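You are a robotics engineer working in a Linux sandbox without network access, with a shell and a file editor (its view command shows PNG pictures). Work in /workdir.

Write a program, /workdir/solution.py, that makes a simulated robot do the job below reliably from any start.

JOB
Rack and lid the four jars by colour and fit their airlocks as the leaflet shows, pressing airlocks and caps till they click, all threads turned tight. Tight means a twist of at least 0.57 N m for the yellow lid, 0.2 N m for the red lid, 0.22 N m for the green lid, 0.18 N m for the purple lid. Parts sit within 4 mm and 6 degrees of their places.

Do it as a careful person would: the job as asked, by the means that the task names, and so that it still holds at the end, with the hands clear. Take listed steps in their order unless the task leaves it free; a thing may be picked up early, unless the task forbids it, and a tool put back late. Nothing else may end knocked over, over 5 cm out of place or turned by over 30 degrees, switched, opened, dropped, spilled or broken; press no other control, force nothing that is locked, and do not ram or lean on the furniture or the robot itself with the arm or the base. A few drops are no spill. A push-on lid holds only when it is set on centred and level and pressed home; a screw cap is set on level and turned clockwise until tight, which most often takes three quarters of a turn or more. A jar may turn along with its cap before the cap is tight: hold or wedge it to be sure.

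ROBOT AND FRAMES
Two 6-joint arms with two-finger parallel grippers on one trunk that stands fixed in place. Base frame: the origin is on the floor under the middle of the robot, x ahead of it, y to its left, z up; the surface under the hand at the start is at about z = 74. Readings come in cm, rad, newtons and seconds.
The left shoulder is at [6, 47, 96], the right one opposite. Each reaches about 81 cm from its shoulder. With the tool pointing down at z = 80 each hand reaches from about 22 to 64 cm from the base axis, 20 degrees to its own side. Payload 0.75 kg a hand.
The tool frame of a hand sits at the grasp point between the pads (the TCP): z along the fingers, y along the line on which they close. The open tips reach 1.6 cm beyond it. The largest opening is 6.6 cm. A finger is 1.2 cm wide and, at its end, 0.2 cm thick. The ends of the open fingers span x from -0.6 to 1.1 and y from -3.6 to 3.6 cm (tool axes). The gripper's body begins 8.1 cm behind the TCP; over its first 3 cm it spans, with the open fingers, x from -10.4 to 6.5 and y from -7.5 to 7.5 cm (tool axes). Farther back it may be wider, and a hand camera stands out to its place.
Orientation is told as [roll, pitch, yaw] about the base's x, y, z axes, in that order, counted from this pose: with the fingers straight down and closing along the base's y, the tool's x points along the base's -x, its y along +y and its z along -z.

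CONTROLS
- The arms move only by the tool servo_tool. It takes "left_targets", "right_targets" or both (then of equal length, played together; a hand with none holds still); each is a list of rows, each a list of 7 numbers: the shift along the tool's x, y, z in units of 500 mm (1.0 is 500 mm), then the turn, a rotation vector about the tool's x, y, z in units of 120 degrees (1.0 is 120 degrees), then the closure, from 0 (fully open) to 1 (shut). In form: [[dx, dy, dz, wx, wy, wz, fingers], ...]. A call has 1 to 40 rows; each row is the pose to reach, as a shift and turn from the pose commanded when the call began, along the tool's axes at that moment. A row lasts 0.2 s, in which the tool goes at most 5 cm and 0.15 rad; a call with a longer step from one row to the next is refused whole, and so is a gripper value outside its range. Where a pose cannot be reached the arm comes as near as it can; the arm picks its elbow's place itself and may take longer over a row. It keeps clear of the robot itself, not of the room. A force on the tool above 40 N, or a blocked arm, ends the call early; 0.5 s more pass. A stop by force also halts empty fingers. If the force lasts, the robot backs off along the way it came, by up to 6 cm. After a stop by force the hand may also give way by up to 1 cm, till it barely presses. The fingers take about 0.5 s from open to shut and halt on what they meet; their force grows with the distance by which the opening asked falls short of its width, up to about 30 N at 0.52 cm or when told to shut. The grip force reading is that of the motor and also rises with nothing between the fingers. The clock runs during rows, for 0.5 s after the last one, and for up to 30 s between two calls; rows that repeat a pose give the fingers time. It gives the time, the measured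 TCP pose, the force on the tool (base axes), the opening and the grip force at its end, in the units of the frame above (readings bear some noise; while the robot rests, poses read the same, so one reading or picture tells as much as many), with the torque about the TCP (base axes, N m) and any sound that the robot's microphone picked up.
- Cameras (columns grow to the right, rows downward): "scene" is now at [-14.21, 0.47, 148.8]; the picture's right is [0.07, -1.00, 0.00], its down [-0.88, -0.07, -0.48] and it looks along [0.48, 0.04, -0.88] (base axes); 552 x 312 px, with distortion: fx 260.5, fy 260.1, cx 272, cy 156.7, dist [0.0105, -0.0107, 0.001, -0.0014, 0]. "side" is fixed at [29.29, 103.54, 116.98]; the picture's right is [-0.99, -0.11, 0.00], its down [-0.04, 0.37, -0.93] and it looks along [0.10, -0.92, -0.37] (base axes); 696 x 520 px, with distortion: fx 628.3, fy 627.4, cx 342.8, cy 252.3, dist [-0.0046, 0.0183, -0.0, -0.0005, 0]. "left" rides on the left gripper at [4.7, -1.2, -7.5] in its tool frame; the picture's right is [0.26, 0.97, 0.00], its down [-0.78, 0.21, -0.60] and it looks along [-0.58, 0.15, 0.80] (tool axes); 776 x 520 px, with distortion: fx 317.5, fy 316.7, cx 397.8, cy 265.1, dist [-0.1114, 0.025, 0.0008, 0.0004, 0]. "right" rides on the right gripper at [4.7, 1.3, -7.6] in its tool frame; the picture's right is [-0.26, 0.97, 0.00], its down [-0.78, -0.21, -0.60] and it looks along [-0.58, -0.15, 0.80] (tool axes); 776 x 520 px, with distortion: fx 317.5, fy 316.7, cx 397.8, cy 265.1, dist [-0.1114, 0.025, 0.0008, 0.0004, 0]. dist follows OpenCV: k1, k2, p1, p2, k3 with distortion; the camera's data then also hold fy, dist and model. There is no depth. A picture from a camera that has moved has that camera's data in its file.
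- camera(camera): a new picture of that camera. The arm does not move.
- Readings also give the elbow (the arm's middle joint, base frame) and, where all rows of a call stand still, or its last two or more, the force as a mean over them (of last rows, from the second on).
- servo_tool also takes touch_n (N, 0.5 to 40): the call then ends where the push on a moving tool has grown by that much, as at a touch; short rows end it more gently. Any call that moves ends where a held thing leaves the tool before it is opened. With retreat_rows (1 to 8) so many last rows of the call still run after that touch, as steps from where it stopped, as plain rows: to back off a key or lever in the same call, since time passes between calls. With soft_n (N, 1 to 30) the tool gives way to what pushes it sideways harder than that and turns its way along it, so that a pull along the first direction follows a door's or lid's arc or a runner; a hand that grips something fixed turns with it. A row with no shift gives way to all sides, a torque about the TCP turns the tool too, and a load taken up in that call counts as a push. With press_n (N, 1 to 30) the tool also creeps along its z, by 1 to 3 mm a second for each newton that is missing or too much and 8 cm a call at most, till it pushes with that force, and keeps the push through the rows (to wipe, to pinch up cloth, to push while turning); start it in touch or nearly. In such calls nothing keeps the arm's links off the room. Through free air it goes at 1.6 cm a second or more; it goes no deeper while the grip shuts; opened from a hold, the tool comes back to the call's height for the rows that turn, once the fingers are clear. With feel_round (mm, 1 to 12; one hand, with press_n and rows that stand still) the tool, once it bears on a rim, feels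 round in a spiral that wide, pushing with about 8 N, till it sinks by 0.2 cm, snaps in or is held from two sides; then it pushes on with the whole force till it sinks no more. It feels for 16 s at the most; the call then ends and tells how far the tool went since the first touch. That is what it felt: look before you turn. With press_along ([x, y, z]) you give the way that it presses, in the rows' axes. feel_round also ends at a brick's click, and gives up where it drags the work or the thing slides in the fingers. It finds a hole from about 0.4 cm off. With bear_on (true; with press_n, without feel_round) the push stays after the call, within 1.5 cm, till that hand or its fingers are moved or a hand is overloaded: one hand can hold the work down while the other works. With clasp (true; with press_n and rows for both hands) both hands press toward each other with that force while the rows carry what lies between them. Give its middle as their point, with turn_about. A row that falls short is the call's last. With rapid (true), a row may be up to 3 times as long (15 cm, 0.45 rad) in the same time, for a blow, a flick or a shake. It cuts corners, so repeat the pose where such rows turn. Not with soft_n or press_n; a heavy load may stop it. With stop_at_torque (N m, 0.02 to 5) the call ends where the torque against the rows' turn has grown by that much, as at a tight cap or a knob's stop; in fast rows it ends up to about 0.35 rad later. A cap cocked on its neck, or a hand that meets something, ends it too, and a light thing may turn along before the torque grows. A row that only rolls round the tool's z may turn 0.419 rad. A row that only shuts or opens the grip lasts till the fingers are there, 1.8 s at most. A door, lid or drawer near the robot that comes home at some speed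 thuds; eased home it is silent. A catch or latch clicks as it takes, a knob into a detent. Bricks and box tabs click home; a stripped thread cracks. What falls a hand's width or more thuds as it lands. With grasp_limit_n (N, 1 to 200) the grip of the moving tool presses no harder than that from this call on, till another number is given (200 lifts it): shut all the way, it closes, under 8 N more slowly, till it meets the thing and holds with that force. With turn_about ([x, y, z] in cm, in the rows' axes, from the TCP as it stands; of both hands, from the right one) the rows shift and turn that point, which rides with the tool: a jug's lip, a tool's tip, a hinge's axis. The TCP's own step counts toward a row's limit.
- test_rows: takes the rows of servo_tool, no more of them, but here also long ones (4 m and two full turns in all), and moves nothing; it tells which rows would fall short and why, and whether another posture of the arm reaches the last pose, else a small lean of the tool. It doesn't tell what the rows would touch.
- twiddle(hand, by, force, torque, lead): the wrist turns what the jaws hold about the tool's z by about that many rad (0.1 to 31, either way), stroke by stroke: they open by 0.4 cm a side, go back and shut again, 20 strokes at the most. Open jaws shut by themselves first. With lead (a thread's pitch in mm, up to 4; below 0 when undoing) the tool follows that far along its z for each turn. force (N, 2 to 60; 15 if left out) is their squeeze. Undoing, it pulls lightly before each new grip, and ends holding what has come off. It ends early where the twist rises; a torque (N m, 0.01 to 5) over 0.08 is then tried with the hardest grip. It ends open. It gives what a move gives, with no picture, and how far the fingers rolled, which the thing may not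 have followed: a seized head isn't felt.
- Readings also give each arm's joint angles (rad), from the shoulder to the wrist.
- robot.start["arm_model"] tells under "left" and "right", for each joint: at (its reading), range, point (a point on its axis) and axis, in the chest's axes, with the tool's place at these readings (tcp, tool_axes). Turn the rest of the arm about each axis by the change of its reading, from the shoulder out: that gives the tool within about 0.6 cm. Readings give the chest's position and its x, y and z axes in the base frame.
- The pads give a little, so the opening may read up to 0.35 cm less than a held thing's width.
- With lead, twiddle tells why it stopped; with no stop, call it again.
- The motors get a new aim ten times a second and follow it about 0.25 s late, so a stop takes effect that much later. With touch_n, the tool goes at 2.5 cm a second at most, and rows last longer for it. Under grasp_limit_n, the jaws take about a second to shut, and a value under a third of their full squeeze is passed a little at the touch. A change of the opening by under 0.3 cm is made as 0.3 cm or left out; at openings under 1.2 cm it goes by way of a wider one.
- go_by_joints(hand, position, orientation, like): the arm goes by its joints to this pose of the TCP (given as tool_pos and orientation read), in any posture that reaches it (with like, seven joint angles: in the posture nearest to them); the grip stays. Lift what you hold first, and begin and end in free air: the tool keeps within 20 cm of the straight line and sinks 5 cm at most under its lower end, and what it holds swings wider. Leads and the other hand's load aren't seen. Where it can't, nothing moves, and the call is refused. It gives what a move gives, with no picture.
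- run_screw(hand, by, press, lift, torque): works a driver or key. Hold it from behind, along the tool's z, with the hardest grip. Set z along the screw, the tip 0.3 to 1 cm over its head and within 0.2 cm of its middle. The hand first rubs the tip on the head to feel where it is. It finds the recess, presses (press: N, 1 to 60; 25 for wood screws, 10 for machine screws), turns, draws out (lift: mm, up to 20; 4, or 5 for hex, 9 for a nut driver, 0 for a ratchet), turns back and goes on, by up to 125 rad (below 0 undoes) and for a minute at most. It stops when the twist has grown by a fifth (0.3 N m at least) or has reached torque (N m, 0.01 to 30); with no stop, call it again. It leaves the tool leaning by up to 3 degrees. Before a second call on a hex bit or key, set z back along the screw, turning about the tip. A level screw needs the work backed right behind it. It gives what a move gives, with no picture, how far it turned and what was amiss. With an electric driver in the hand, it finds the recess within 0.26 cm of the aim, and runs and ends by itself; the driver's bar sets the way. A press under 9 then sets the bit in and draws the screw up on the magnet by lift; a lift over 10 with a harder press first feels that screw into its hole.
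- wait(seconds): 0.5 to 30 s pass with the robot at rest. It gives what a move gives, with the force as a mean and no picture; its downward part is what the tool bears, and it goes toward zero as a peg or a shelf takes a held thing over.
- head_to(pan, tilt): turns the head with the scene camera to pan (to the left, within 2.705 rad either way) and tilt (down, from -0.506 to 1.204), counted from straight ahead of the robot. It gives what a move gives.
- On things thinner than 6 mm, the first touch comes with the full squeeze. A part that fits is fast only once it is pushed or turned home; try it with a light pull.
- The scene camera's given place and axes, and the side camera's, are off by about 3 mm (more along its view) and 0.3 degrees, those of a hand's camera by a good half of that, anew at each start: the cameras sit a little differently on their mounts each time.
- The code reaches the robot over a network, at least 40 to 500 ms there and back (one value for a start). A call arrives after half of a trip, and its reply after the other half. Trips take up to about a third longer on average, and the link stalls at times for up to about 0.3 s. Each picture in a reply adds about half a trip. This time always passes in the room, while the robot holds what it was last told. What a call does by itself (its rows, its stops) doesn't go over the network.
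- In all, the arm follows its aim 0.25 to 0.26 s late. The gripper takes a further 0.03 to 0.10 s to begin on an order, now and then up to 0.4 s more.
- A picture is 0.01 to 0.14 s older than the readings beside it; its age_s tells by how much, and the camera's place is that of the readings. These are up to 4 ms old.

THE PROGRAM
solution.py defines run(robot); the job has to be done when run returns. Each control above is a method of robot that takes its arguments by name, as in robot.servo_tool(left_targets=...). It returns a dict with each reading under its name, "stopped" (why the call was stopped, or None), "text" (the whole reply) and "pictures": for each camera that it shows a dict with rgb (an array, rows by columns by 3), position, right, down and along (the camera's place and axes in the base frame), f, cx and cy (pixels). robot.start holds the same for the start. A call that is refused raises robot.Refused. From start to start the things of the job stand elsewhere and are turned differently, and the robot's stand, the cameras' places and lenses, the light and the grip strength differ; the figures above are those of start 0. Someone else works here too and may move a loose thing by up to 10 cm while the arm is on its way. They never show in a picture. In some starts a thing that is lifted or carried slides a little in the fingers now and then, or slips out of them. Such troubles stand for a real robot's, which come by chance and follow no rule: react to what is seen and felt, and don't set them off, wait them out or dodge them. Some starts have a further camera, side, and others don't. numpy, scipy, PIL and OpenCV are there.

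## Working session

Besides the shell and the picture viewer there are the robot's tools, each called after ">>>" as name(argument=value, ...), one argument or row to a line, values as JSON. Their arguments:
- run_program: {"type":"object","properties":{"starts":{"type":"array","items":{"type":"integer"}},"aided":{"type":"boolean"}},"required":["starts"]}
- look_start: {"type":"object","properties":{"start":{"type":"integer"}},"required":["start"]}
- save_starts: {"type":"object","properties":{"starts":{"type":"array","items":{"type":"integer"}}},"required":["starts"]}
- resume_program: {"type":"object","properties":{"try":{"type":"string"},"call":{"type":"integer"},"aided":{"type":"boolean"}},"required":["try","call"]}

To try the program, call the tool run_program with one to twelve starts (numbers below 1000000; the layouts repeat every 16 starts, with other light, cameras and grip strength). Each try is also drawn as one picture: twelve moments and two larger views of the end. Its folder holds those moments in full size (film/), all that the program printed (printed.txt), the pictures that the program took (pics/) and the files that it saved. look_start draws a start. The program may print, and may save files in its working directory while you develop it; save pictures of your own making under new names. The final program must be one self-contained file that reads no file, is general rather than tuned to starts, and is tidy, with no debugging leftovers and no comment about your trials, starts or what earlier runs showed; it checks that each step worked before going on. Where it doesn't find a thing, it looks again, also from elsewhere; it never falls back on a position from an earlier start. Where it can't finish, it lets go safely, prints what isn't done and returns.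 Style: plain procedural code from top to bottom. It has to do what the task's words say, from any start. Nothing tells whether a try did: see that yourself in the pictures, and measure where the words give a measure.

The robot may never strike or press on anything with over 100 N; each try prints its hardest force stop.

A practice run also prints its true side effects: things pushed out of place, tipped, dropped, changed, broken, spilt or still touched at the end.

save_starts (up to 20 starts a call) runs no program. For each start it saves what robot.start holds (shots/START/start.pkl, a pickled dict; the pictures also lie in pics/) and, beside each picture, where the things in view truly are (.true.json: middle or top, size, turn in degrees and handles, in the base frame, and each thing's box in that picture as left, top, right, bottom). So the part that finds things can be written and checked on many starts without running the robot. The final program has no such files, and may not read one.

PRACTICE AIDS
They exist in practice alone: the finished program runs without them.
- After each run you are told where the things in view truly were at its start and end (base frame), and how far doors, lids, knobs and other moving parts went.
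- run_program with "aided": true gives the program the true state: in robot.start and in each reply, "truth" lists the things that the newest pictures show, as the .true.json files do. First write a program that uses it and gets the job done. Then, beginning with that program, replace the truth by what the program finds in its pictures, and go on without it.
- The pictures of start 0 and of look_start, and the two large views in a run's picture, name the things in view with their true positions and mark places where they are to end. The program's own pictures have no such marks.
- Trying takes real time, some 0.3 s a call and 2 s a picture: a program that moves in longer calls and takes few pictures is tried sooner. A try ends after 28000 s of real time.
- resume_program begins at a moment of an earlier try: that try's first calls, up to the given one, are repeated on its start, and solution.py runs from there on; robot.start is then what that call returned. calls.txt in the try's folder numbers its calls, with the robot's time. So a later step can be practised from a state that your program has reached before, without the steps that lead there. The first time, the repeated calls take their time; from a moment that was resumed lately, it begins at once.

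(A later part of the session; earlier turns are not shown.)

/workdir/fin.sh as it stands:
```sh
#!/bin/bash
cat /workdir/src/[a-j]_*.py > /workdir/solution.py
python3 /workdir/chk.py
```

```bash
cd /workdir; cat src/a_basics.py src/b_shapes.py; sed -n 110,260p src/c_vision.py
```

```text
"""Racks four jars by colour, screws their lids on and fits airlocks, floats and dust caps.

Lengths are in cm, angles in rad. A pose is a 4 x 4 matrix in the base frame.
"""
import re

import cv2
import numpy as np

UP = np.array([0.0, 0.0, 1.0])
DEG = np.pi / 180
HANDS = ("left", "right")
OTHER = {"left": "right", "right": "left"}
COLOURS = ("yellow", "red", "green", "purple")
TABLE_Z = 74.0


# ---------------------------------------------------------------- geometry

def unit(v):
    v = np.asarray(v, float)
    return v / (np.linalg.norm(v, axis=-1, keepdims=True) + 1e-12)


def norm(v):
    return np.linalg.norm(v, axis=-1)


def turn(vector):
    return cv2.Rodrigues(np.asarray(vector, float))[0]


def turn_vector(rotation):
    sine = np.array([rotation[2, 1] - rotation[1, 2], rotation[0, 2] - rotation[2, 0],
                     rotation[1, 0] - rotation[0, 1]]) / 2
    cosine = (np.trace(rotation) - 1) / 2
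    if cosine < -0.99:
        return cv2.Rodrigues(np.ascontiguousarray(rotation))[0].ravel()
    return unit(sine) * np.arctan2(norm(sine), cosine)


def angle_between(a, b):
    return np.arctan2(norm(np.cross(a, b)), np.dot(a, b))


def turn_onto(a, b):
    """The shortest rotation that takes direction a to direction b."""
    axis = np.cross(a, b)
    if norm(axis) < 1e-6:
        axis = np.cross(a, [0.6, 0.8, 0.01])
    return turn(unit(axis) * angle_between(a, b))


def pose(position, rotation=None):
    result = np.eye(4)
    result[:3, 3] = position
    if rotation is not None:
        result[:3, :3] = rotation
    return result


def inverse(frame):
    return pose(-frame[:3, :3].T @ frame[:3, 3], frame[:3, :3].T)


def to_outer(frame, points):
    return np.asarray(points) @ frame[:3, :3].T + frame[:3, 3]


def to_inner(frame, points):
    return (np.asarray(points) - frame[:3, 3]) @ frame[:3, :3]


def shifted(frame, shift):
    return pose(frame[:3, 3] + shift, frame[:3, :3])


def nudged(frame, step):
    """The frame after a shift step[:3] and a turn step[3:] about its own origin."""
    return pose(frame[:3, 3] + step[:3], turn(step[3:]) @ frame[:3, :3])


def step_between(a, b):
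    return np.r_[b[:3, 3] - a[:3, 3], turn_vector(b[:3, :3] @ a[:3, :3].T)]


def turned_about(frame, point, vector):
    rotation = turn(vector)
    return pose(point + rotation @ (frame[:3, 3] - point), rotation @ frame[:3, :3])


def ramp(value, low, high):
    return np.clip((value - low) / (high - low), 0, 1)


# ---------------------------------------------------------------- the arms' kinematics

TOOL_DOWN = np.diag([-1.0, 1.0, -1.0])
SHOULDER = {"left": np.array([6.0, 47.0, 96.0]), "right": np.array([6.0, -47.0, 96.0])}
JOINT_SIGN = {"left": np.array([-1, 1, 1, -1, 1, -1]), "right": np.ones(6)}
JOINT_AXIS = (2, 1, 1, 2, 1, 2)
LINKS = np.array([[0, 0, 0], [5.95, 0, 30], [0, 0, 20], [0, 0, 10], [0, 0, 10.48], [0, 0, 9.5]])
JOINT_LOW = np.array([-3.054, -1.815, 0.035, -3.054, -1.833, -3.054])
JOINT_HIGH = np.array([3.054, 1.222, 3.107, 3.054, 2.199, 3.054])


def arm_chain(hand, angles):
    """The tool's pose, and a point on and the direction of each joint's axis."""
    point, rotation, points, axes = SHOULDER[hand], np.eye(3), [], []
    for angle, axis, link in zip(angles, JOINT_AXIS, LINKS):
        points.append(point)
        axes.append(rotation[:, axis])
        rotation = rotation @ turn(np.eye(3)[axis] * angle)
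        point = point + rotation @ link
    return pose(point, rotation), np.array(points), np.array(axes)


def tool_at(hand, angles):
    return arm_chain(hand, angles)[0]


def jacobian(hand, angles):
    tool, points, axes = arm_chain(hand, angles)
    return np.r_[np.cross(axes, tool[:3, 3] - points).T, axes.T]


def angles_for(hand, tools):
    """Joint angles (elbow up, wrist bent down) for one or many tool poses; nan where out of reach."""
    upper, fore, bend = np.hypot(5.95, 30), 30.0, np.arctan2(5.95, 30)
    wrist = tools[..., :3, 3] - 19.98 * tools[..., :3, 2] - SHOULDER[hand]
    cosine = (norm(wrist) ** 2 - upper ** 2 - fore ** 2) / (2 * upper * fore)
    elbow = np.arccos(np.where(abs(cosine) <= 1, cosine, np.nan))
    waist = np.arctan2(wrist[..., 1], wrist[..., 0])
    lift = (np.arctan2(norm(wrist[..., :2]), wrist[..., 2])
            - np.arctan2(fore * np.sin(elbow), upper + fore * cosine))
    pitch = lift + elbow
    out = np.stack([np.cos(waist), np.sin(waist), 0 * waist], -1)
    forearm = np.stack([out * np.cos(pitch)[..., None] - UP * np.sin(pitch)[..., None], np.cross(UP, out),
                        out * np.sin(pitch)[..., None] + UP * np.cos(pitch)[..., None]], -2)
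    m = forearm @ tools[..., :3, :3]
    return np.stack([waist, lift - bend, elbow + bend, np.arctan2(m[..., 1, 2], m[..., 0, 2]),
                     np.arccos(np.clip(m[..., 2, 2], -1, 1)), np.arctan2(m[..., 2, 1], -m[..., 2, 0])], -1)


def read_pose(reading, hand):
    roll, pitch, yaw = reading[hand + "_orientation"]
    rotation = turn([0, 0, yaw]) @ turn([0, pitch, 0]) @ turn([roll, 0, 0]) @ TOOL_DOWN
    return pose(reading[hand + "_tool_pos"], rotation)


def read_angles(reading, hand):
    return np.array(reading[hand + "_joint angles"])[[0, 1, 3, 4, 5, 6]] * JOINT_SIGN[hand]


# ---------------------------------------------------------------- what the things look like
# A shape has its origin in its middle and its z along its axis. An edge point is a row of
# position, tangent, the normals of the two faces that meet there, the direction out of the
# marked region, the cue when it is an outline, the cue when both faces show, and its own number.

CUES = ("none", "own", "crease", "darker", "brighter", "line", "pale line", "greyer", "hole", "pale", "glossy",
        "any") + COLOURS
CUE = {name: number for number, name in enumerate(CUES)}
SOCKET_X = dict(zip(COLOURS, (-13.5, -4.5, 4.5, 13.5)))
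SOCKET_Y = 0.6


def edge_rows(points, tangents, face_a, face_b, outward, outline, inner):
    columns = np.broadcast_arrays(points, tangents, face_a, face_b, outward)
    return np.hstack([*columns, np.tile([CUE[outline], CUE[inner]], (len(points), 1))])


def ring(radius, z, face_a, face_b, outward, outline, inner, count=36, x=0.0, y=0.0):
    """A circular edge; faces and outward are given as (radial, axial)."""
    angle = np.arange(count) * 2 * np.pi / count
    radial = np.c_[np.cos(angle), np.sin(angle), 0 * angle]
    a, b, out = (radial * v[0] + UP * v[1] for v in (face_a, face_b, outward))
    return edge_rows(radial * radius + [x, y, z], np.cross(UP, radial), a, b, out, outline, inner)


def straight(start, end, face_a, face_b, outward, outline, inner, spacing):
    count = max(2, int(norm(end - start) / spacing))
    points = start + np.outer((np.arange(count) + 1) / (count + 1), end - start)
    return edge_rows(points, unit(end - start), face_a, face_b, outward, outline, inner)


def rectangle_sides(middle, half_x, half_y):
    for out in np.array([[1.0, 0, 0], [0, 1, 0], [-1, 0, 0], [0, -1, 0]]):
        centre, along = middle + out * [half_x, half_y, 0], np.cross(UP, out) * [half_x, half_y, 0]
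        yield centre - along, centre + along, out


def wooden_top(middle, half_x, half_y):
    return [straight(a, b, UP, out, out - UP, "darker", "brighter", 1.2)
            for a, b, out in rectangle_sides(np.array(middle), half_x, half_y)]


def lid_edges(z):
    return [ring(2.585, z + 0.6, (0, 1), (1, 0), (1, -1), "own", "crease"),
            ring(2.585, z - 0.95, (0, -1), (1, 0), (1, 1), "own", "none"),
            ring(1.04, z + 0.95, (0, 1), (1, 0), (1, 0), "hole", "none", 24),
            ring(1.04, z + 0.7, (0, 1), (1, 0), (1, -1), "none", "hole", 24)]


def rack_edges():
    edges = wooden_top([0, 0, 1.8], 18, 5)
    for colour, x in SOCKET_X.items():
        edges.append(ring(2.95, 1.8, (0, 1), (0, 1), (1, 0), "none", "darker", 24, x, SOCKET_Y))
        edges += [straight(a, b, UP, UP, out, "none", colour, 0.7)
                  for a, b, out in rectangle_sides(np.array([x, -3.82, 1.82]), 2.6, 0.87)]
    return edges


def shape(edges, flanks=(), drums=(), boxes=()):
    """flanks: (radius, z, radius, z, cue); drums: (radius, low, high); boxes: (middle, half sizes)."""
    rows = np.vstack([np.c_[edge, np.full(len(edge), number)] for number, edge in enumerate(edges)])
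    radius = max([drum[0] for drum in drums] + [norm(box[1][:2]) for box in boxes])
    half = max([drum[2] for drum in drums] + [box[1][2] for box in boxes[:1]])
    return {"edges": rows, "flanks": flanks, "drums": drums, "boxes": boxes, "radius": radius, "half": half}


BAND = [ring(2.81, 1.88, (1, 0), (1, -0.12), (0, 1), "none", "own", 48),
        ring(2.81, -0.3, (1, 0), (1, -0.12), (0, -1), "none", "own", 48)]
LID_HEIGHT = 5.2
SHAPES = {
    "rack": shape(rack_edges(), boxes=[([0, 0, 0], [18, 5, 1.8])]),
    "board": shape(wooden_top([0, 0, 0.5], 11.7, 12.9), boxes=[([0, 0, 0], [11.7, 12.9, 0.5])]),
    "holder": shape(wooden_top([0, 0, 0.5], 11.7, 12.9)
                    + [ring(0.5, 3.5, (0, 1), (0, 1), (1, 0), "none", "darker", 8, x, 8.5)
                       for x in (-8.7, -2.9, 2.9, 8.7)],
                    boxes=[([0, 0, 0], [11.7, 12.9, 0.5]), ([0, 8.5, 2], [11.05, 1.7, 1.5])]),
    "jar": shape(BAND + [ring(2.08, 5.48, (0, 0), (0, 0), (1, 0), "none", "line")],
                 flanks=[(2.81, -0.2, 2.81, 1.8, "own")], drums=[(2.8, -5.5, 3.4), (2.3, 3.4, 5.5)]),
    "lidded jar": shape(BAND + lid_edges(LID_HEIGHT), drums=[(2.8, -5.5, 3.4), (2.6, 4.25, 5.85), (1.0, 5.85, 6.15)],
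                        flanks=[(2.81, -0.2, 2.81, 1.8, "own"), (2.58, 4.35, 2.58, 5.75, "own")]),
    "lid": shape(lid_edges(0) + [ring(2.25, -0.95, (0, -1), (0, -1), (1, 0), "none", "darker")],
                 flanks=[(2.58, -0.85, 2.58, 0.55, "own")], drums=[(2.6, -0.95, 0.65), (1.0, 0.65, 0.95)]),
    "airlock": shape([ring(1.58, 1.7, (1, 0), (1, 0), (0, 1), "none", "line", 48),
                      ring(1.58, 4.5, (0, 1), (1, 0), (1, -1), "greyer", "none"),
                      ring(1.51, 4.55, (0, 1), (0, 1), (1, 0), "none", "pale line"),
                      ring(0.35, -4.5, (0, -1), (1, 0), (1, 1), "greyer", "none", 12)],
                     flanks=[(1.53, -0.6, 1.53, 4.3, "greyer"), (0.85, -1.9, 1.6, -0.85, "greyer"),
                             (0.35, -4.4, 0.47, -2.0, "greyer")],
                     drums=[(1.6, -0.9, 4.5), (1.0, -1.8, -0.9), (0.4, -4.5, -1.8)]),
    "float": shape([ring(1.06, 1.65, (0, 1), (1, 0), (1, -1), "glossy", "glossy"),
                    ring(1.06, -1.7, (0, -1), (1, 0), (1, 1), "own", "none")],
                   flanks=[(1.05, -1.6, 1.05, 1.6, "own")], drums=[(1.1, -1.7, 1.7)]),
    "cap": shape([ring(1.88, 0.56, (0, 1), (1, 0), (1, -1), "pale", "any", 54),
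                  ring(1.85, -0.6, (0, -1), (1, 0), (1, 1), "any", "any"),
                  ring(1.62, -0.6, (0, -1), (-0.8, -0.6), (1, 0), "none", "darker")],
                 flanks=[(1.87, -0.62, 1.87, 0.5, "any")], drums=[(1.9, -0.6, 0.6)]),
}
STEM_EDGE = 102
COLOUR_MIDDLE = {"jar": 0.8, "lidded jar": LID_HEIGHT, "lid": 0.0, "airlock": 1.1, "float": 0.0, "cap": 0.0}
SURE_MATCH = {"rack": 0.5, "board": 0.4, "holder": 0.4, "lidded jar": 0.65,
              "jar": 0.52, "lid": 0.62, "airlock": 0.5, "float": 0.65, "cap": 0.7}
FIRST_MATCH = {**SURE_MATCH, "cap": 0.88, "lidded jar": 0.55}

# One finger as two convex pieces: x, distance outward from its tip's inner face, z.
FINGER = (np.array([[0.85, 0, 1.9], [-0.2, 0, 1.8], [0.85, 0.25, 1.9], [-2.1, 0.65, -5.2], [2.0, 0.5, -3.6],
                    [2.0, 2.3, -3.6], [-2.1, 3.0, -5.2]]),
          np.array([[2.0, 0.5, -3.6], [2.0, 2.3, -3.6], [2.65, 0.65, -4.7], [2.65, 3.0, -4.7], [2.6, 3.2, -5.6],
                    [1.9, 3.4, -7.3], [1.9, 0.75, -7.3], [-2.1, 0.65, -5.2], [-2.1, 0.75, -7.3]]))
                line = straight(radial * r0 + UP * z0, radial * r1 + UP * z1, UP, UP, radial, flank_cue, "none", 0.33)
                found.append(np.c_[line[:, :6], line[:, 12:16], np.full(len(line), 100 + number)])
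    found, rotation = np.vstack(found), frame[:3, :3].T
    return np.c_[to_outer(frame, found[:, :3]), found[:, 3:6] @ rotation, found[:, 6:9] @ rotation, found[:, 9:]]


def slab_span(start, way, low, high):
    way = np.where(abs(way) < 1e-9, 1e-9, way)
    a, b = (low - start) / way, (high - start) / way
    return np.minimum(a, b), np.maximum(a, b)


def blocks_sight(solid, frame, points, eye, grow):
    """Which of the points the thing hides from the eye."""
    start = to_inner(frame, points)
    way = to_inner(frame, eye) - start
    blocked = np.zeros(len(points), bool)
    for middle, half in solid["boxes"]:
        enter, leave = slab_span(start - middle, way, -np.array(half) - grow, np.array(half) + grow)
        blocked |= np.maximum(enter.max(1), 0) < np.minimum(leave.min(1), 1)
    for radius, low, high in solid["drums"]:
        enter, leave = slab_span(start[:, 2], way[:, 2], low - grow, high + grow)
        length2 = (way[:, :2] ** 2).sum(1) + 1e-9
        nearest = -(start[:, :2] * way[:, :2]).sum(1) / length2
        room = (radius + grow) ** 2 - ((start[:, :2] + nearest[:, None] * way[:, :2]) ** 2).sum(1)
        half = np.sqrt(np.maximum(room, 0) / length2)
        blocked |= np.maximum(np.maximum(enter, nearest - half), 0) < np.minimum(np.minimum(leave, nearest + half), 1)
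    return blocked


def visible_edges(view, thing, scene):
    """The thing's edge points that this picture can show, with their pixels and pixel gradients."""
    eye = view["frame"][:3, 3]
    rows = outline_of(thing["kind"], thing["pose"], eye)
    whole = max(len(rows), 1)
    rows = rows[in_sight(view, project(view, rows[:, :3]))]
    line = thing["pose"][:3, 3] - eye
    reach = np.hypot(SHAPES[thing["kind"]]["radius"], SHAPES[thing["kind"]]["half"])
    for other in scene:
        offset = other["pose"][:3, 3] - eye
        apart = norm(offset - line * np.clip(offset @ line / (line @ line), 0, 1))
        other_reach = np.hypot(SHAPES[other["kind"]]["radius"], SHAPES[other["kind"]]["half"])
        itself = thing["name"] in (other["name"], thing["kind"] == "lidded jar" and other["on"])
        if len(rows) and not itself and apart < reach + other_reach:
            lifted = rows[:, :3] + 0.5 * unit(eye - rows[:, :3]) * (other["on"] != thing["name"])
            grow = -0.2 if SHAPES[other["kind"]]["boxes"] else 0.1
            rows = rows[~blocks_sight(SHAPES[other["kind"]], other["pose"], lifted, eye, grow)]
    if len(rows) and thing["kind"] in ("airlock", "holder", "jar", "lid", "lidded jar"):
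        lifted = rows[:, :3] + 0.8 * unit(eye - rows[:, :3])
        rows = rows[~blocks_sight(SHAPES[thing["kind"]], thing["pose"], lifted, eye, -0.1)]
    pixels = project(view, rows[:, :3])
    slopes = (project(view, rows[:, None, :3] + 0.01 * np.eye(3)) - pixels[:, None]) / 0.01
    tangent, outward = (np.einsum("nk,nkp->np", rows[:, i:i + 3], slopes) for i in (3, 6))
    normal = unit(tangent[:, ::-1] * [1, -1])
    normal *= np.where((normal * outward).sum(1) < 0, -1, 1)[:, None]
    return {"points": rows[:, :3], "pixels": pixels, "normal": normal, "cue": rows[:, 9].astype(int),
            "number": rows[:, 10].astype(int), "slope": np.einsum("nkp,np->nk", slopes, normal),
            "share": len(rows) / whole}


def cue_response(cue, colour, profile):
    """Along each profile: a strength that peaks on an edge, and how much that edge is of the sought sort."""
    inside, middle, outside = profile[:, :-6], profile[:, 3:-3], profile[:, 6:]
    if cue in ("line", "pale line"):
        weights = [-1 / 3] * 3 if cue == "line" else [0, 0, 1]
        a, m, b = inside @ weights, middle @ weights, outside @ weights
        return 2 * m - a - b, ramp((m - np.maximum(a, b)) / (abs(a + b) / 2 + 10), 0.03, 0.15)
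    strength = norm(profile[:, 4:-2] - profile[:, 2:-4])
    inside, outside = profile[:, 1:-5], profile[:, 5:-1]
    sharp = ramp(strength / (middle.mean(-1) + 25), 0.03, 0.16)
    lighter = np.log((inside.mean(-1) + 8) / (outside.mean(-1) + 8))
    if cue == "darker":
        fitting = ramp(-lighter, 0.02, 0.2)
    elif cue == "brighter":
        fitting = ramp(lighter, 0.02, 0.2)
    elif cue == "greyer":
        own, around = (np.hypot(*chroma(side)) for side in (profile[:, :-6], profile[:, 6:]))
        fitting = np.maximum(ramp(around - own, 0.02, 0.11), 0.9 * ramp(-np.maximum(own, around), -0.4, -0.3))
        fitting = fitting * ramp(inside[..., 1], 30, 50)
    elif cue == "pale":
        fitting = ramp(warmth_of(outside) - warmth_of(inside), 0.03, 0.16) * ramp(inside[..., 1], 40, 60)
        fitting = np.maximum(fitting, likeness(inside, "white"))
    elif cue == "hole":
        fitting = ramp(-lighter, 0.1, 0.4) * likeness(outside, colour)
    elif cue == "any":
        fitting = 1.0
    elif cue == "glossy":
        fitting = 0.75 + 0.25 * np.maximum(likeness(inside, colour), likeness(outside, colour))
    elif cue == "crease":
        fitting = likeness(inside, colour) * likeness(outside, colour) * ramp(abs(lighter), 0.04, 0.2)
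    else:
        colour = colour if cue == "own" else cue
        fitting = likeness(inside, colour) * (1 - 0.85 * likeness(profile[:, 6:], colour))
        if colour == "blue":
            own, around = warmth_of(profile[:, :-6]), warmth_of(profile[:, 6:])
            fitting = np.maximum(fitting, ramp(around - own, 0.08, 0.25) * ramp(-own, -0.45, -0.25) * (lighter < 0.25))
    return strength, sharp * fitting


def search_edges(view, edges, colour, reach):
    """Adds to each edge point its likeliest matches along the normal: offsets in pixels, and scores."""
    steps = np.arange(-reach - 4, reach + 5)
    normal = edges["normal"]
    spots = edges["pixels"][:, None] + steps[:, None] * normal[:, None]
    along = (normal[:, ::-1] * [1, -1])[:, None]
    profile = sum(sample(view["rgb"], spots + k * along) for k in (-1, 0, 1)) / 3
    strength = np.zeros((len(normal), 2 * reach + 3))
    score = np.zeros_like(strength)
    for cue in np.unique(edges["cue"]):
        rows = edges["cue"] == cue
        strength[rows], score[rows] = cue_response(CUES[cue], colour, profile[rows])
    before, here, after = strength[:, :-2], strength[:, 1:-1], strength[:, 2:]
    score = score[:, 1:-1] * (here > before) * (here >= after) * in_sight(view, spots[:, 4:-4], 2)
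    offset = steps[4:-4] + np.clip(0.5 * (after - before) / np.maximum(2 * here - before - after, 1e-6), -0.5, 0.5)
    best = np.argsort(0.002 * abs(offset) * (score > 0) - score, axis=1)[:, :3]
    edges["offset"] = np.take_along_axis(offset, best, 1)
    edges["score"] = np.take_along_axis(score, best, 1)
    return edges


def pose_slopes(edges, pivot):
    """Pixels that each edge point moves along its normal for a shift, and a turn about the pivot."""
    return np.c_[edges["slope"], np.cross(edges["points"] - pivot, edges["slope"])]


def agreement(offset, score, moved, width):
    return score * np.exp(-0.5 * ((offset - moved[..., None]) / width) ** 2)


def match_of(edges):
    """From 0 to 1: how well the edge points lie on their matches."""
    width = np.hypot(1.5, 0.04 * norm(edges["slope"]))[:, None]
    return agreement(edges["offset"], edges["score"], np.zeros(len(width)), width).max(1).mean()


def solve_edges(slopes, offset, score, information, mean, width, noise):
    """The step that best lays the edge points on their matches, given a Gaussian belief about it.

    Matches are weighed softly within a width that shrinks. Also returns the points' weights.
    """
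    step = np.zeros(len(mean))
    for width in np.geomspace(width, np.maximum(0.4 * width, 0.9), 5):
        pull = agreement(offset, score, slopes @ step, np.reshape(width, (-1, 1)))
        total = pull.sum(1)
        aim = (pull * offset).sum(1) / (total + 1e-9)
        weight = total / (total + 0.25) / (noise ** 2 + (width - 0.9) ** 2)
        step = np.linalg.solve(information + slopes.T @ (slopes * weight[:, None]),
                               information @ mean + slopes.T @ (weight * aim))
    return step, weight
```

```bash
cd /workdir; ./fin.sh; cat chk.py; wc solution.py; grep -n "print(\|open(\|pickle\|truth\|import " solution.py; cat src/d_world.py; cp -r src src_025
```

```text
unused: [] 2450 lines; long: []
import ast,builtins,symtable,sys,glob,re
src=''.join(open(f).read() for f in sorted(glob.glob('/workdir/src/[a-j]_*.py')))
top=symtable.symtable(src,'s','exec');G={s.get_name() for s in top.get_symbols() if s.is_assigned() or s.is_imported() or s.is_namespace()};used=set()
def walk(t):
    for s in t.get_symbols():
        if s.is_global() and s.is_referenced():
            used.add(s.get_name())
            if s.get_name() not in G and not hasattr(builtins,s.get_name()): print('undefined',s.get_name(),'in',t.get_name())
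    for c in t.get_children(): walk(c)
walk(top);print('unused:',sorted(n for n in G-used-{'run'} if len(re.findall(r'\b'+n+r'\b',src))<2),len(src.split('\n')),'lines; long:',[i for i,l in enumerate(src.split('\n')) if len(l)>120])
tree=ast.parse(src);F={n.name:n for n in tree.body if isinstance(n,ast.FunctionDef)}
for n in ast.walk(tree):
    if isinstance(n,ast.Call) and isinstance(n.func,ast.Name) and n.func.id in F and not any(isinstance(a,ast.Starred) for a in n.args):
        a=F[n.func.id].args;k=len(n.args)+len(n.keywords)
        if not a.kwarg and not len(a.args)-len(a.defaults)<=k<=len(a.args): print('args',n.func.id,n.lineno)
  2449  14873 118847 solution.py
5:import re
7:import cv2
8:import numpy as np
2441:        print("Had to stop:", trouble)
2449:            print(f"Not done: the {colour} jar, from its step '{next_step(colour)}' on.")


# ---------------------------------------------------------------- the belief about arms and things
# One Kalman filter holds the errors of both arms, those of the cameras, and each thing's pose
# relative to what carries it. A twist is a small motion: velocity at the origin, then turn.

OFFSETS, BASE, FLEX, PLAY, MOUNT = slice(0, 6), slice(6, 12), slice(12, 18), slice(18, 24), slice(24, 30)
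ARM_SPREAD = np.r_[0.02, 0.015, 0.015, 0.06, 0.045, 0.05, [0.6] * 3, [0.004] * 3,
                   1e-5, 0.002, 0.004, 0.006, 0.015, 1e-5, [0.03] * 3, [0.002] * 3, [0.2, 0.2, 0.3], [0.004] * 3]
HEAD_SPREAD = np.r_[[0.4] * 3, [0.006] * 3]
SLOTS = {"left": slice(0, 30), "right": slice(30, 60), "scene": slice(60, 66)}
STATE_SIZE = 66 + 6 * 23
LINK_WEIGHTS = np.array([0.0, 9.0, 6.0, 4.0, 0.0, 9.0])

ROBOT = {}
ARM = {}
THINGS = {}
BELIEF = {}


def spread(sideways, vertical, tilt, spin=1e-3):
    return np.array([sideways, sideways, vertical, tilt, tilt, spin])


def begin(robot):
    start = robot.start
    ROBOT.update(robot=robot, reading=start, heard="")
    THINGS.clear()
    BELIEF.update(errors=np.zeros(66), cov=np.diag(np.r_[ARM_SPREAD, ARM_SPREAD, HEAD_SPREAD,
                                                         np.ones(STATE_SIZE - 66)] ** 2))
    for hand in HANDS:
        ARM[hand] = {"mount": inverse(read_pose(start, hand)) @ make_view(start["pictures"][hand])["frame"],
                     "command": read_pose(start, hand), "doubt": 10.0, "closure": 0.0, "push": 0.0, "bound": False}
    take_reading(start)


def take_reading(reading):
    ROBOT["reading"] = reading
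    for hand in HANDS:
        ARM[hand].update(angles=read_angles(reading, hand), opening=reading[hand + "_grip_width"])
        match_angles(hand, read_pose(reading, hand))
    refresh()


def match_angles(hand, told):
    """Trims the joint angles, which are read coarsely, to the tool pose, which is read finely."""
    slopes = jacobian(hand, ARM[hand]["angles"]) * np.c_[[1, 1, 1, 20, 20, 20]]
    miss = step_between(tool_at(hand, ARM[hand]["angles"]), told) * [1, 1, 1, 20, 20, 20]
    ARM[hand]["angles"] = ARM[hand]["angles"] + np.linalg.solve(slopes.T @ slopes + np.eye(6), slopes.T @ miss)


def gravity_load(hand, angles):
    tool, points, axes = arm_chain(hand, angles)
    middles = (points + np.vstack([points[1:], points[5]])) / 2
    return np.array([axes[j] @ np.cross(UP, LINK_WEIGHTS[j:] @ (middles[j:] - points[j])) for j in range(6)]) / 100


def base_error(hand):
    error = BELIEF["errors"][SLOTS[hand]][BASE]
    return shifted(turned_about(np.eye(4), SHOULDER[hand], error[3:]), error[:3])


def joint_error(hand, angles):
    errors = BELIEF["errors"][SLOTS[hand]]
    return errors[OFFSETS] + errors[FLEX] * gravity_load(hand, angles)


def true_angles(hand):
    return ARM[hand]["angles"] + joint_error(hand, ARM[hand]["angles"])


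def carrier_pose(name):
    if name is None:
        return np.eye(4)
    return ARM[name]["tool"] if name in HANDS else carrier_pose(THINGS[name]["on"]) @ THINGS[name]["local"]


def refresh():
    for hand in HANDS:
        ARM[hand]["tool"] = nudged(base_error(hand) @ tool_at(hand, true_angles(hand)),
                                   BELIEF["errors"][SLOTS[hand]][PLAY])
    for thing in THINGS.values():
        thing["pose"] = carrier_pose(thing["name"])


def forget(slots, deviations):
    cov = BELIEF["cov"]
    cov[slots, :] = 0
    cov[:, slots] = 0
    cov[slots, slots] = np.diag(np.square(deviations))


def loosen(thing, deviations):
    BELIEF["cov"][thing["slots"], thing["slots"]] += np.diag(np.square(deviations))


def set_thing(thing, frame, deviations, on=None):
    """Believes anew where a thing is, and what carries it."""
    thing.update(on=on, local=inverse(carrier_pose(on)) @ frame, known=True)
    forget(thing["slots"], deviations)
    refresh()


def add_thing(name, kind, colour):
    first = 66 + 6 * len(THINGS)
    THINGS[name] = {"name": name, "kind": kind, "colour": colour, "slots": slice(first, first + 6), "on": None,
                    "local": np.eye(4), "pose": np.eye(4), "known": False, "match": 0.0, "share": 0.0,
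                    "way_up": 0.0, "missed": 0, "fitted": False, "screwed": False, "tight": False}
    return THINGS[name]


def known_things():
    return [thing for thing in THINGS.values() if thing["known"]]


def hand_holding(thing):
    return thing["on"] if thing["on"] in HANDS + (None,) else hand_holding(THINGS[thing["on"]])


def step_twists(axes, pivot):
    return np.block([[axes, np.cross(pivot, axes.T).T], [np.zeros((3, 3)), axes]])


def carrier_twists(name):
    """How a hand or thing moves for a change of each number in the state."""
    if name is None:
        return np.zeros((6, STATE_SIZE))
    if name not in HANDS:
        thing = THINGS[name]
        twists = carrier_twists(thing["on"])
        twists[:, thing["slots"]] = step_twists(carrier_pose(thing["on"])[:3, :3], thing["pose"][:3, 3])
        return twists
    twists = np.zeros((6, STATE_SIZE))
    _, points, axes = arm_chain(name, true_angles(name))
    own = twists[:, SLOTS[name]]
    own[:, OFFSETS] = np.r_[np.cross(points, axes).T, axes.T]
    own[:, FLEX] = own[:, OFFSETS] * gravity_load(name, ARM[name]["angles"])
    own[:, BASE] = step_twists(np.eye(3), SHOULDER[name])
    own[:, PLAY] = step_twists(np.eye(3), ARM[name]["tool"][:3, 3])
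    return twists


def place_camera(view):
    """Puts the view's camera where the belief has it, and returns its twists."""
    camera = view["camera"]
    errors = BELIEF["errors"][SLOTS[camera]]
    if camera == "scene":
        view["frame"] = nudged(view["told"], errors)
        twists = np.zeros((6, STATE_SIZE))
        twists[:, SLOTS[camera]] = step_twists(np.eye(3), view["frame"][:3, 3])
    else:
        view["frame"] = ARM[camera]["tool"] @ nudged(ARM[camera]["mount"], errors[MOUNT])
        twists = carrier_twists(camera)
        twists[:, SLOTS[camera]][:, MOUNT] = step_twists(ARM[camera]["tool"][:3, :3], view["frame"][:3, 3])
    return twists


def apply_step(step):
    BELIEF["errors"] += step[:66]
    for thing in known_things():
        thing["local"] = nudged(thing["local"], step[thing["slots"]])
    refresh()


def matched_edges(view, thing, reach):
    edges = visible_edges(view, thing, known_things())
    return search_edges(view, edges, thing["colour"], reach) if len(edges["pixels"]) >= 6 else None


def correct_belief(view, things):
    """Fits the whole belief to the edges of these things; in the end only those count that match."""
    root = np.linalg.cholesky(BELIEF["cov"] + 1e-12 * np.eye(STATE_SIZE))
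    total = np.zeros(STATE_SIZE)
    for share in (1, 0.5, 0.25, 0):
        own = place_camera(view)
        rows = [(np.zeros((1, STATE_SIZE)), np.zeros((1, 3)), np.zeros((1, 3)), np.ones(1), np.ones(1))]
        for thing in things:
            edges = visible_edges(view, thing, known_things())
            if len(edges["pixels"]) >= 6:
                slopes = pose_slopes(edges, 0) @ ((carrier_twists(thing["name"]) - own) @ root)
                reach = max(3, int(share * np.clip(2.5 * norm(slopes).mean(), 7, 26)))
                search_edges(view, edges, thing["colour"], reach)
                if share or match_of(edges) > 0.7 * SURE_MATCH[thing["kind"]]:
                    rows.append((slopes, edges["offset"], edges["score"], np.full(len(slopes), reach / 2),
                                 np.hypot(1.2, 0.06 * norm(edges["slope"]))))
        slopes, offset, score, width, noise = (np.concatenate(column) for column in zip(*rows))
        step, weight = solve_edges(slopes, offset, score, np.eye(STATE_SIZE), -total, width, noise)
        total += step
        apply_step(root @ step)
    cov = root @ np.linalg.solve(np.eye(STATE_SIZE) + slopes.T @ (slopes * weight[:, None]), root.T)
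    BELIEF["cov"] = (cov + cov.T) / 2
    place_camera(view)


def colour_marks():
    marks = [([x + side, -3.8, 1.8], colour) for colour, x in SOCKET_X.items() for side in (-1.6, 1.6)]
    return to_outer(THINGS["rack"]["pose"], [mark[0] for mark in marks]), np.array([mark[1] for mark in marks])


def align_roughly(view):
    """Finds a hand camera that may be many degrees off, by laying the known patches of colour on the picture."""
    twists = place_camera(view)
    points, colours = colour_marks()
    maps = {colour: (likeness(view["rgb"], colour) * (view["hidden"] == 0)).astype(np.float32)
            for colour in set(colours)}
    root = np.linalg.cholesky(twists @ BELIEF["cov"] @ twists.T)
    mean, cov, random = np.zeros(6), np.eye(6), np.random.default_rng(0)
    for blur in (9, 6, 4, 4):
        tries = random.multivariate_normal(mean, cov, 2500)
        moves = (tries @ root.T)[:, None]
        pixels = project(view, points - moves[..., :3] - np.cross(moves[..., 3:], points))
        seen = np.zeros(pixels.shape[:2])
        for colour, colour_map in maps.items():
            blurred = cv2.GaussianBlur(colour_map, (0, 0), blur)
            seen[:, colours == colour] = sample(blurred, pixels[:, colours == colour])
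        worth = np.where(in_sight(view, pixels), np.log(0.05 + seen), -1.0).sum(1) - 0.25 * (tries ** 2).sum(1)
        best = tries[np.argsort(-worth)[:50]]
        mean, cov = best.mean(0), 1.2 * np.cov(best.T)
    apply_step(BELIEF["cov"] @ twists.T @ np.linalg.solve(root.T, mean))
    place_camera(view)


def take_view(camera):
    view = make_view(ROBOT["robot"].camera(camera=camera)["pictures"][camera])
    view.update(camera=camera, told=view["frame"])
    if camera in HANDS:
        match_angles(camera, view["told"] @ inverse(ARM[camera]["mount"]))
        play = slice(SLOTS[camera].start + PLAY.start, SLOTS[camera].start + PLAY.stop)
        forget(play, ARM_SPREAD[PLAY])
        BELIEF["errors"][play] = 0
        refresh()
    place_camera(view)
    if camera in HANDS:
        hide_fingers(view, ARM[camera]["tool"], ARM[camera]["opening"])
    return view
```

```bash
cd /workdir; cat src/i_plan.py
```

```text
# ---------------------------------------------------------------- choosing grasps
# A grip is a height on the part's axis, how far beyond the TCP that point lies, the width there,
# and 1 if the fingers close on the part's ends instead of its sides.
# A hold is the tool's pose in the part's frame; it may be spun freely about the part's axis.
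# A place has the pose of the part in it and, unless it is flat ground, the thing whose mouth takes the part.

GRIPS = {"jar": [(4.6, 1.0, 4.4, 0), (1.6, 0.6, 5.6, 0)], "lidded jar": [(5.35, 1.0, 5.2, 0), (1.6, 0.6, 5.6, 0)],
         "lid": [(0.15, 1.05, 5.2, 0), (-0.4, 1.05, 5.2, 0)], "cap": [(0.3, 1.15, 3.8, 0), (-0.3, 1.2, 3.8, 0)],
         "airlock": [(2.8, 0.9, 3.2, 0), (1.0, 0.9, 3.2, 0), (-3.3, 1.15, 0.8, 0)],
         "float": [(0.6, 1.1, 2.15, 0), (-1.1, 1.1, 2.15, 0), (0.0, 1.3, 3.4, 1)]}
LOWEST_TIPS = {"jar": 3.0, "lid": -1.2, "airlock": -1.0, "float": -0.5, "cap": -1.0}
SLANTS = np.array([-135, -120, -105, -90, -70, -50, -30, -15, 0, 15, 25, 35, 45, 55, 70, 90, 105, 120, 135]) * DEG
SPINS = np.array([pose(0, turn(angle * UP)) for angle in np.arange(24) * 15 * DEG])
SEAT_DEPTH = {"jar": 2.6, "lid": 0.75, "airlock": 2.4, "float": 1.2, "cap": 0.93}
DETOUR = 12.0
ON_ITS_SIDE = {"jar": 4, "lid": 25, "airlock": 4, "float": 4, "cap": 25}


def mouth_of(place):
    return to_outer(THINGS[place["on"]]["pose"], place["mouth"])


def seat_in(parent, kind, colour=None):
    mouth = [SOCKET_X[colour], SOCKET_Y, 1.8] if kind == "jar" else SHAPES[parent["kind"]]["half"] * UP
    place = {"on": parent["name"], "mouth": mouth}
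    return dict(place, pose=pose(mouth_of(place) + (SHAPES[kind]["half"] - SEAT_DEPTH[kind]) * UP))


def part_on(parent, kind):
    return next((thing for thing in known_things() if thing["on"] == parent["name"] and thing["kind"] == kind), None)


def with_riders(thing):
    return [other["name"] for other in known_things() if thing["name"] in (other["name"], other["on"])]


def grips_of(thing):
    return GRIPS[as_a_whole(thing)["kind"]]


def grasp_costs(hand, tools, opening, ignore):
    """How awkward and how cramped the hand is at each pose."""
    cost = posture_cost(hand, tools) + (tools[..., 2, 1] / 0.35) ** 2 + 4 * ramp(tools[..., 2, 2], -0.9, -0.4) ** 2
    cost[(tools[..., 2, 2] > -0.45) | (abs(tools[..., 2, 1]) > 0.6)] = np.inf
    fine = np.isfinite(cost)
    if fine.any():
        balls = hand_balls(opening)
        room, room_above = (clearance(pose(rise * UP) @ tools[fine], balls, ignore) for rise in (0, 0.8))
        liftable = np.isfinite(posture_cost(hand, pose(4 * UP) @ tools[fine]))
        cramped = 3 * ramp(-room_above, -0.9, 0) ** 2 + 4 * ramp(-room, -0.4, 0) ** 2
        touching = 100 * ramp(-room, -0.05, 0.35) ** 0.5
        cost[fine] += np.where((room > -0.35) & liftable, cramped + touching, np.inf)
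    return cost


def sight_cost(hand, kind, holds):
    """How badly the hand's camera sees a part held like this go into its seat."""
    cameras = holds @ ARM[hand]["mount"]
    line = unit(-(SHAPES[kind]["half"] + 0.5) * UP - cameras[..., :3, 3])
    off_middle = np.arccos((line * cameras[..., :3, 2]).sum(-1)) / DEG
    slant = np.arctan2(-holds[..., 2, 0], -holds[..., 2, 2]) / DEG
    cost = ((slant - (20 if kind == "jar" else 28)) / 14) ** 2
    cost += (kind != "jar") * (np.maximum(off_middle - 36, 0) / 3) ** 2
    tips = holds[..., 2, :] @ [0.3, 0, 1.7, 1]
    return np.where((slant > -12) & (slant < 66) & (tips > LOWEST_TIPS[kind]), cost, np.inf)


def costs_at(place, hand, thing, holds, opening):
    """For each hold, the least cost of the hand with the part in this place, and the tool's pose for it."""
    tools = place["pose"] @ SPINS @ holds[:, None]
    cost = grasp_costs(hand, tools, opening, with_riders(thing) + [place["on"]])
    if "mouth" in place:
        cost += sight_cost(hand, thing["kind"], holds)[:, None]
    return cost.min(1), tools[np.arange(len(holds)), cost.argmin(1)]


def holds_for(grip, aside):
    height, beyond, _, by_ends = grip
    offset = pose([aside * by_ends - 0.3, aside * (1 - by_ends), -beyond])
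    across = turn([90 * DEG * by_ends, 0, 0])
    return np.array([pose(height * UP, across @ pointing(0, slant)) @ offset for slant in SLANTS])


def all_costs_at(place, thing, gap=0.8, aside=0.0):
    """costs_at for each hand, grip and slant."""
    found = [[costs_at(place, hand, thing, holds_for(grip, aside), min(grip[2] + 2 * gap, FULL_OPENING))
              for grip in grips_of(thing)] for hand in HANDS]
    cost, tools = (np.array([[pair[i] for pair in row] for row in found]) for i in (0, 1))
    if thing["kind"] == "jar" and place["pose"][2, 2] < 0.8:
        cost[:, 0] = np.inf
    if thing["kind"] == "airlock":
        cost[:, 2, abs(SLANTS) < 65 * DEG] = np.inf
    if thing["kind"] in ("lid", "cap"):
        cost[:, 1, abs(SLANTS) < 95 * DEG] = np.inf
    return cost, tools


def free_spots(thing):
    """A few roomy, flat spots: handy for the left arm, for the right one, and for both."""
    grid = ground_grid(np.arange(28, 60, 1.5), np.arange(-60, 70, 1.5), TABLE_Z).reshape(-1, 3)
    grid = grid[table_margin(grid) > 8]
    size = max(SHAPES[thing["kind"]]["half"], SHAPES[thing["kind"]]["radius"])
    for board in known_things():
        if board["kind"] in ("board", "holder"):
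            grid[(abs(to_inner(board["pose"], grid)[:, :2]) < np.array([11.7, 12.9]) - size - 1).all(1), 2] += 1
    circle, ignore = np.array(leaning_axes(90 * DEG, 16)), with_riders(thing)
    clear = [room_around(grid[:, None] + radius * circle + 0.9 * UP, 0, ignore) > 0.8
             for radius in np.arange(0, size + 6, 1.0)]
    room = np.cumprod(clear, 0).sum(0) - 1 - size
    left, right = (norm((grid - SHOULDER[hand])[:, :2]) for hand in HANDS)
    spots = []
    for cost in [abs(left - 38) + 0.15 * right, abs(right - 38) + 0.15 * left] + [np.maximum(left, right)] * 3:
        cost = np.where(room >= 1, cost - 2.5 * room, np.inf)
        for spot in spots:
            cost[norm(grid - spot) < 5] = np.inf
        if np.isfinite(cost.min()):
            spots.append(grid[np.argmin(cost)])
    return spots


def stopovers(thing, goal):
    """Places where the part can be put down to be taken anew; a lid or cap stands on edge only to be turned over."""
    kind = thing["kind"]
    upset = any(other["kind"] == kind and other["pose"][2, 2] < 0.5 for other in known_things())
    axes = [UP] * (kind != "airlock") + leaning_axes(90 * DEG, 8) * (upset or kind not in ("lid", "cap"))
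    places = [{"on": None, "pose": pose(spot + resting_height(kind, axis) * UP, turn_onto(UP, axis))}
              for spot in free_spots(thing) for axis in axes]
    if kind == "airlock":
        lids = [lid for lid in known_things() if lid["tight"] and lid["name"] != goal["on"]]
        places += [seat_in(lid, kind) for lid in lids if (part_on(lid, kind) or thing) is thing]
    return places


def routes_to(thing, goal):
    """The stopovers with the cost from each on to the goal, and the cost to the goal from each grasp."""
    places = stopovers(thing, goal)
    direct = onward = all_costs_at(goal, thing, 0.5)[0]
    costs = [all_costs_at(place, thing)[0] for place in places]
    for _ in range(3):
        for place, cost in zip(places, costs):
            place["onward"] = DETOUR + ON_ITS_SIDE[thing["kind"]] * (place["pose"][2, 2] < 0.5) + (cost + onward).min()
        onward = np.min([direct] + [place["onward"] + cost for place, cost in zip(places, costs)], 0)
    return places, onward


def best_grasp(thing, onward):
    """The best way to take a part. In a tight spot the fingers open less, and one passes closer than the other."""
    options = []
    tight = [(0.5, aside, spin, 8) for aside in (-0.28, 0.28) for spin in (-5, 0, 5)]
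    for gap, aside, spin, extra in [(1.0, 0, 0, 0), (0.55, 0, 0, 2), (0.55, 0, 7.5, 2)] + tight:
        place = {"on": None, "pose": thing["pose"] @ pose(0, turn(spin * DEG * UP))}
        cost, tools = all_costs_at(place, thing, gap, aside)
        cost = cost + extra + onward + thing.get("failures", 0)
        for number, grip in enumerate(GRIPS["float"] if thing["kind"] == "float" else []):
            cost[:, number] += 60 * ramp(-clearance(tools[:, number], hand_balls(grip[2]), [thing["name"]]), 0, 0.3)
        index = np.unravel_index(np.argmin(cost), cost.shape)
        width = grips_of(thing)[index[1]][2]
        options.append({"cost": cost[index], "index": index, "hand": HANDS[index[0]], "width": width,
                        "opening": min(width + 2 * gap, FULL_OPENING), "hold": inverse(thing["pose"]) @ tools[index]})
        if cost[index] < 8:
            break
    return min(options, key=lambda option: option["cost"])


def best_place(hand, thing, goal, places):
    """Where to take the held part, as it really sits in the fingers, and the tool's pose there."""
    options = []
    for place in [goal] + places:
        cost, tools = costs_at(place, hand, thing, inverse(thing["local"])[None], ARM[hand]["opening"] + 1)
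        options.append((cost[0] + place.get("onward", 0), place, tools[0]))
    return min(options, key=lambda option: option[0])
```

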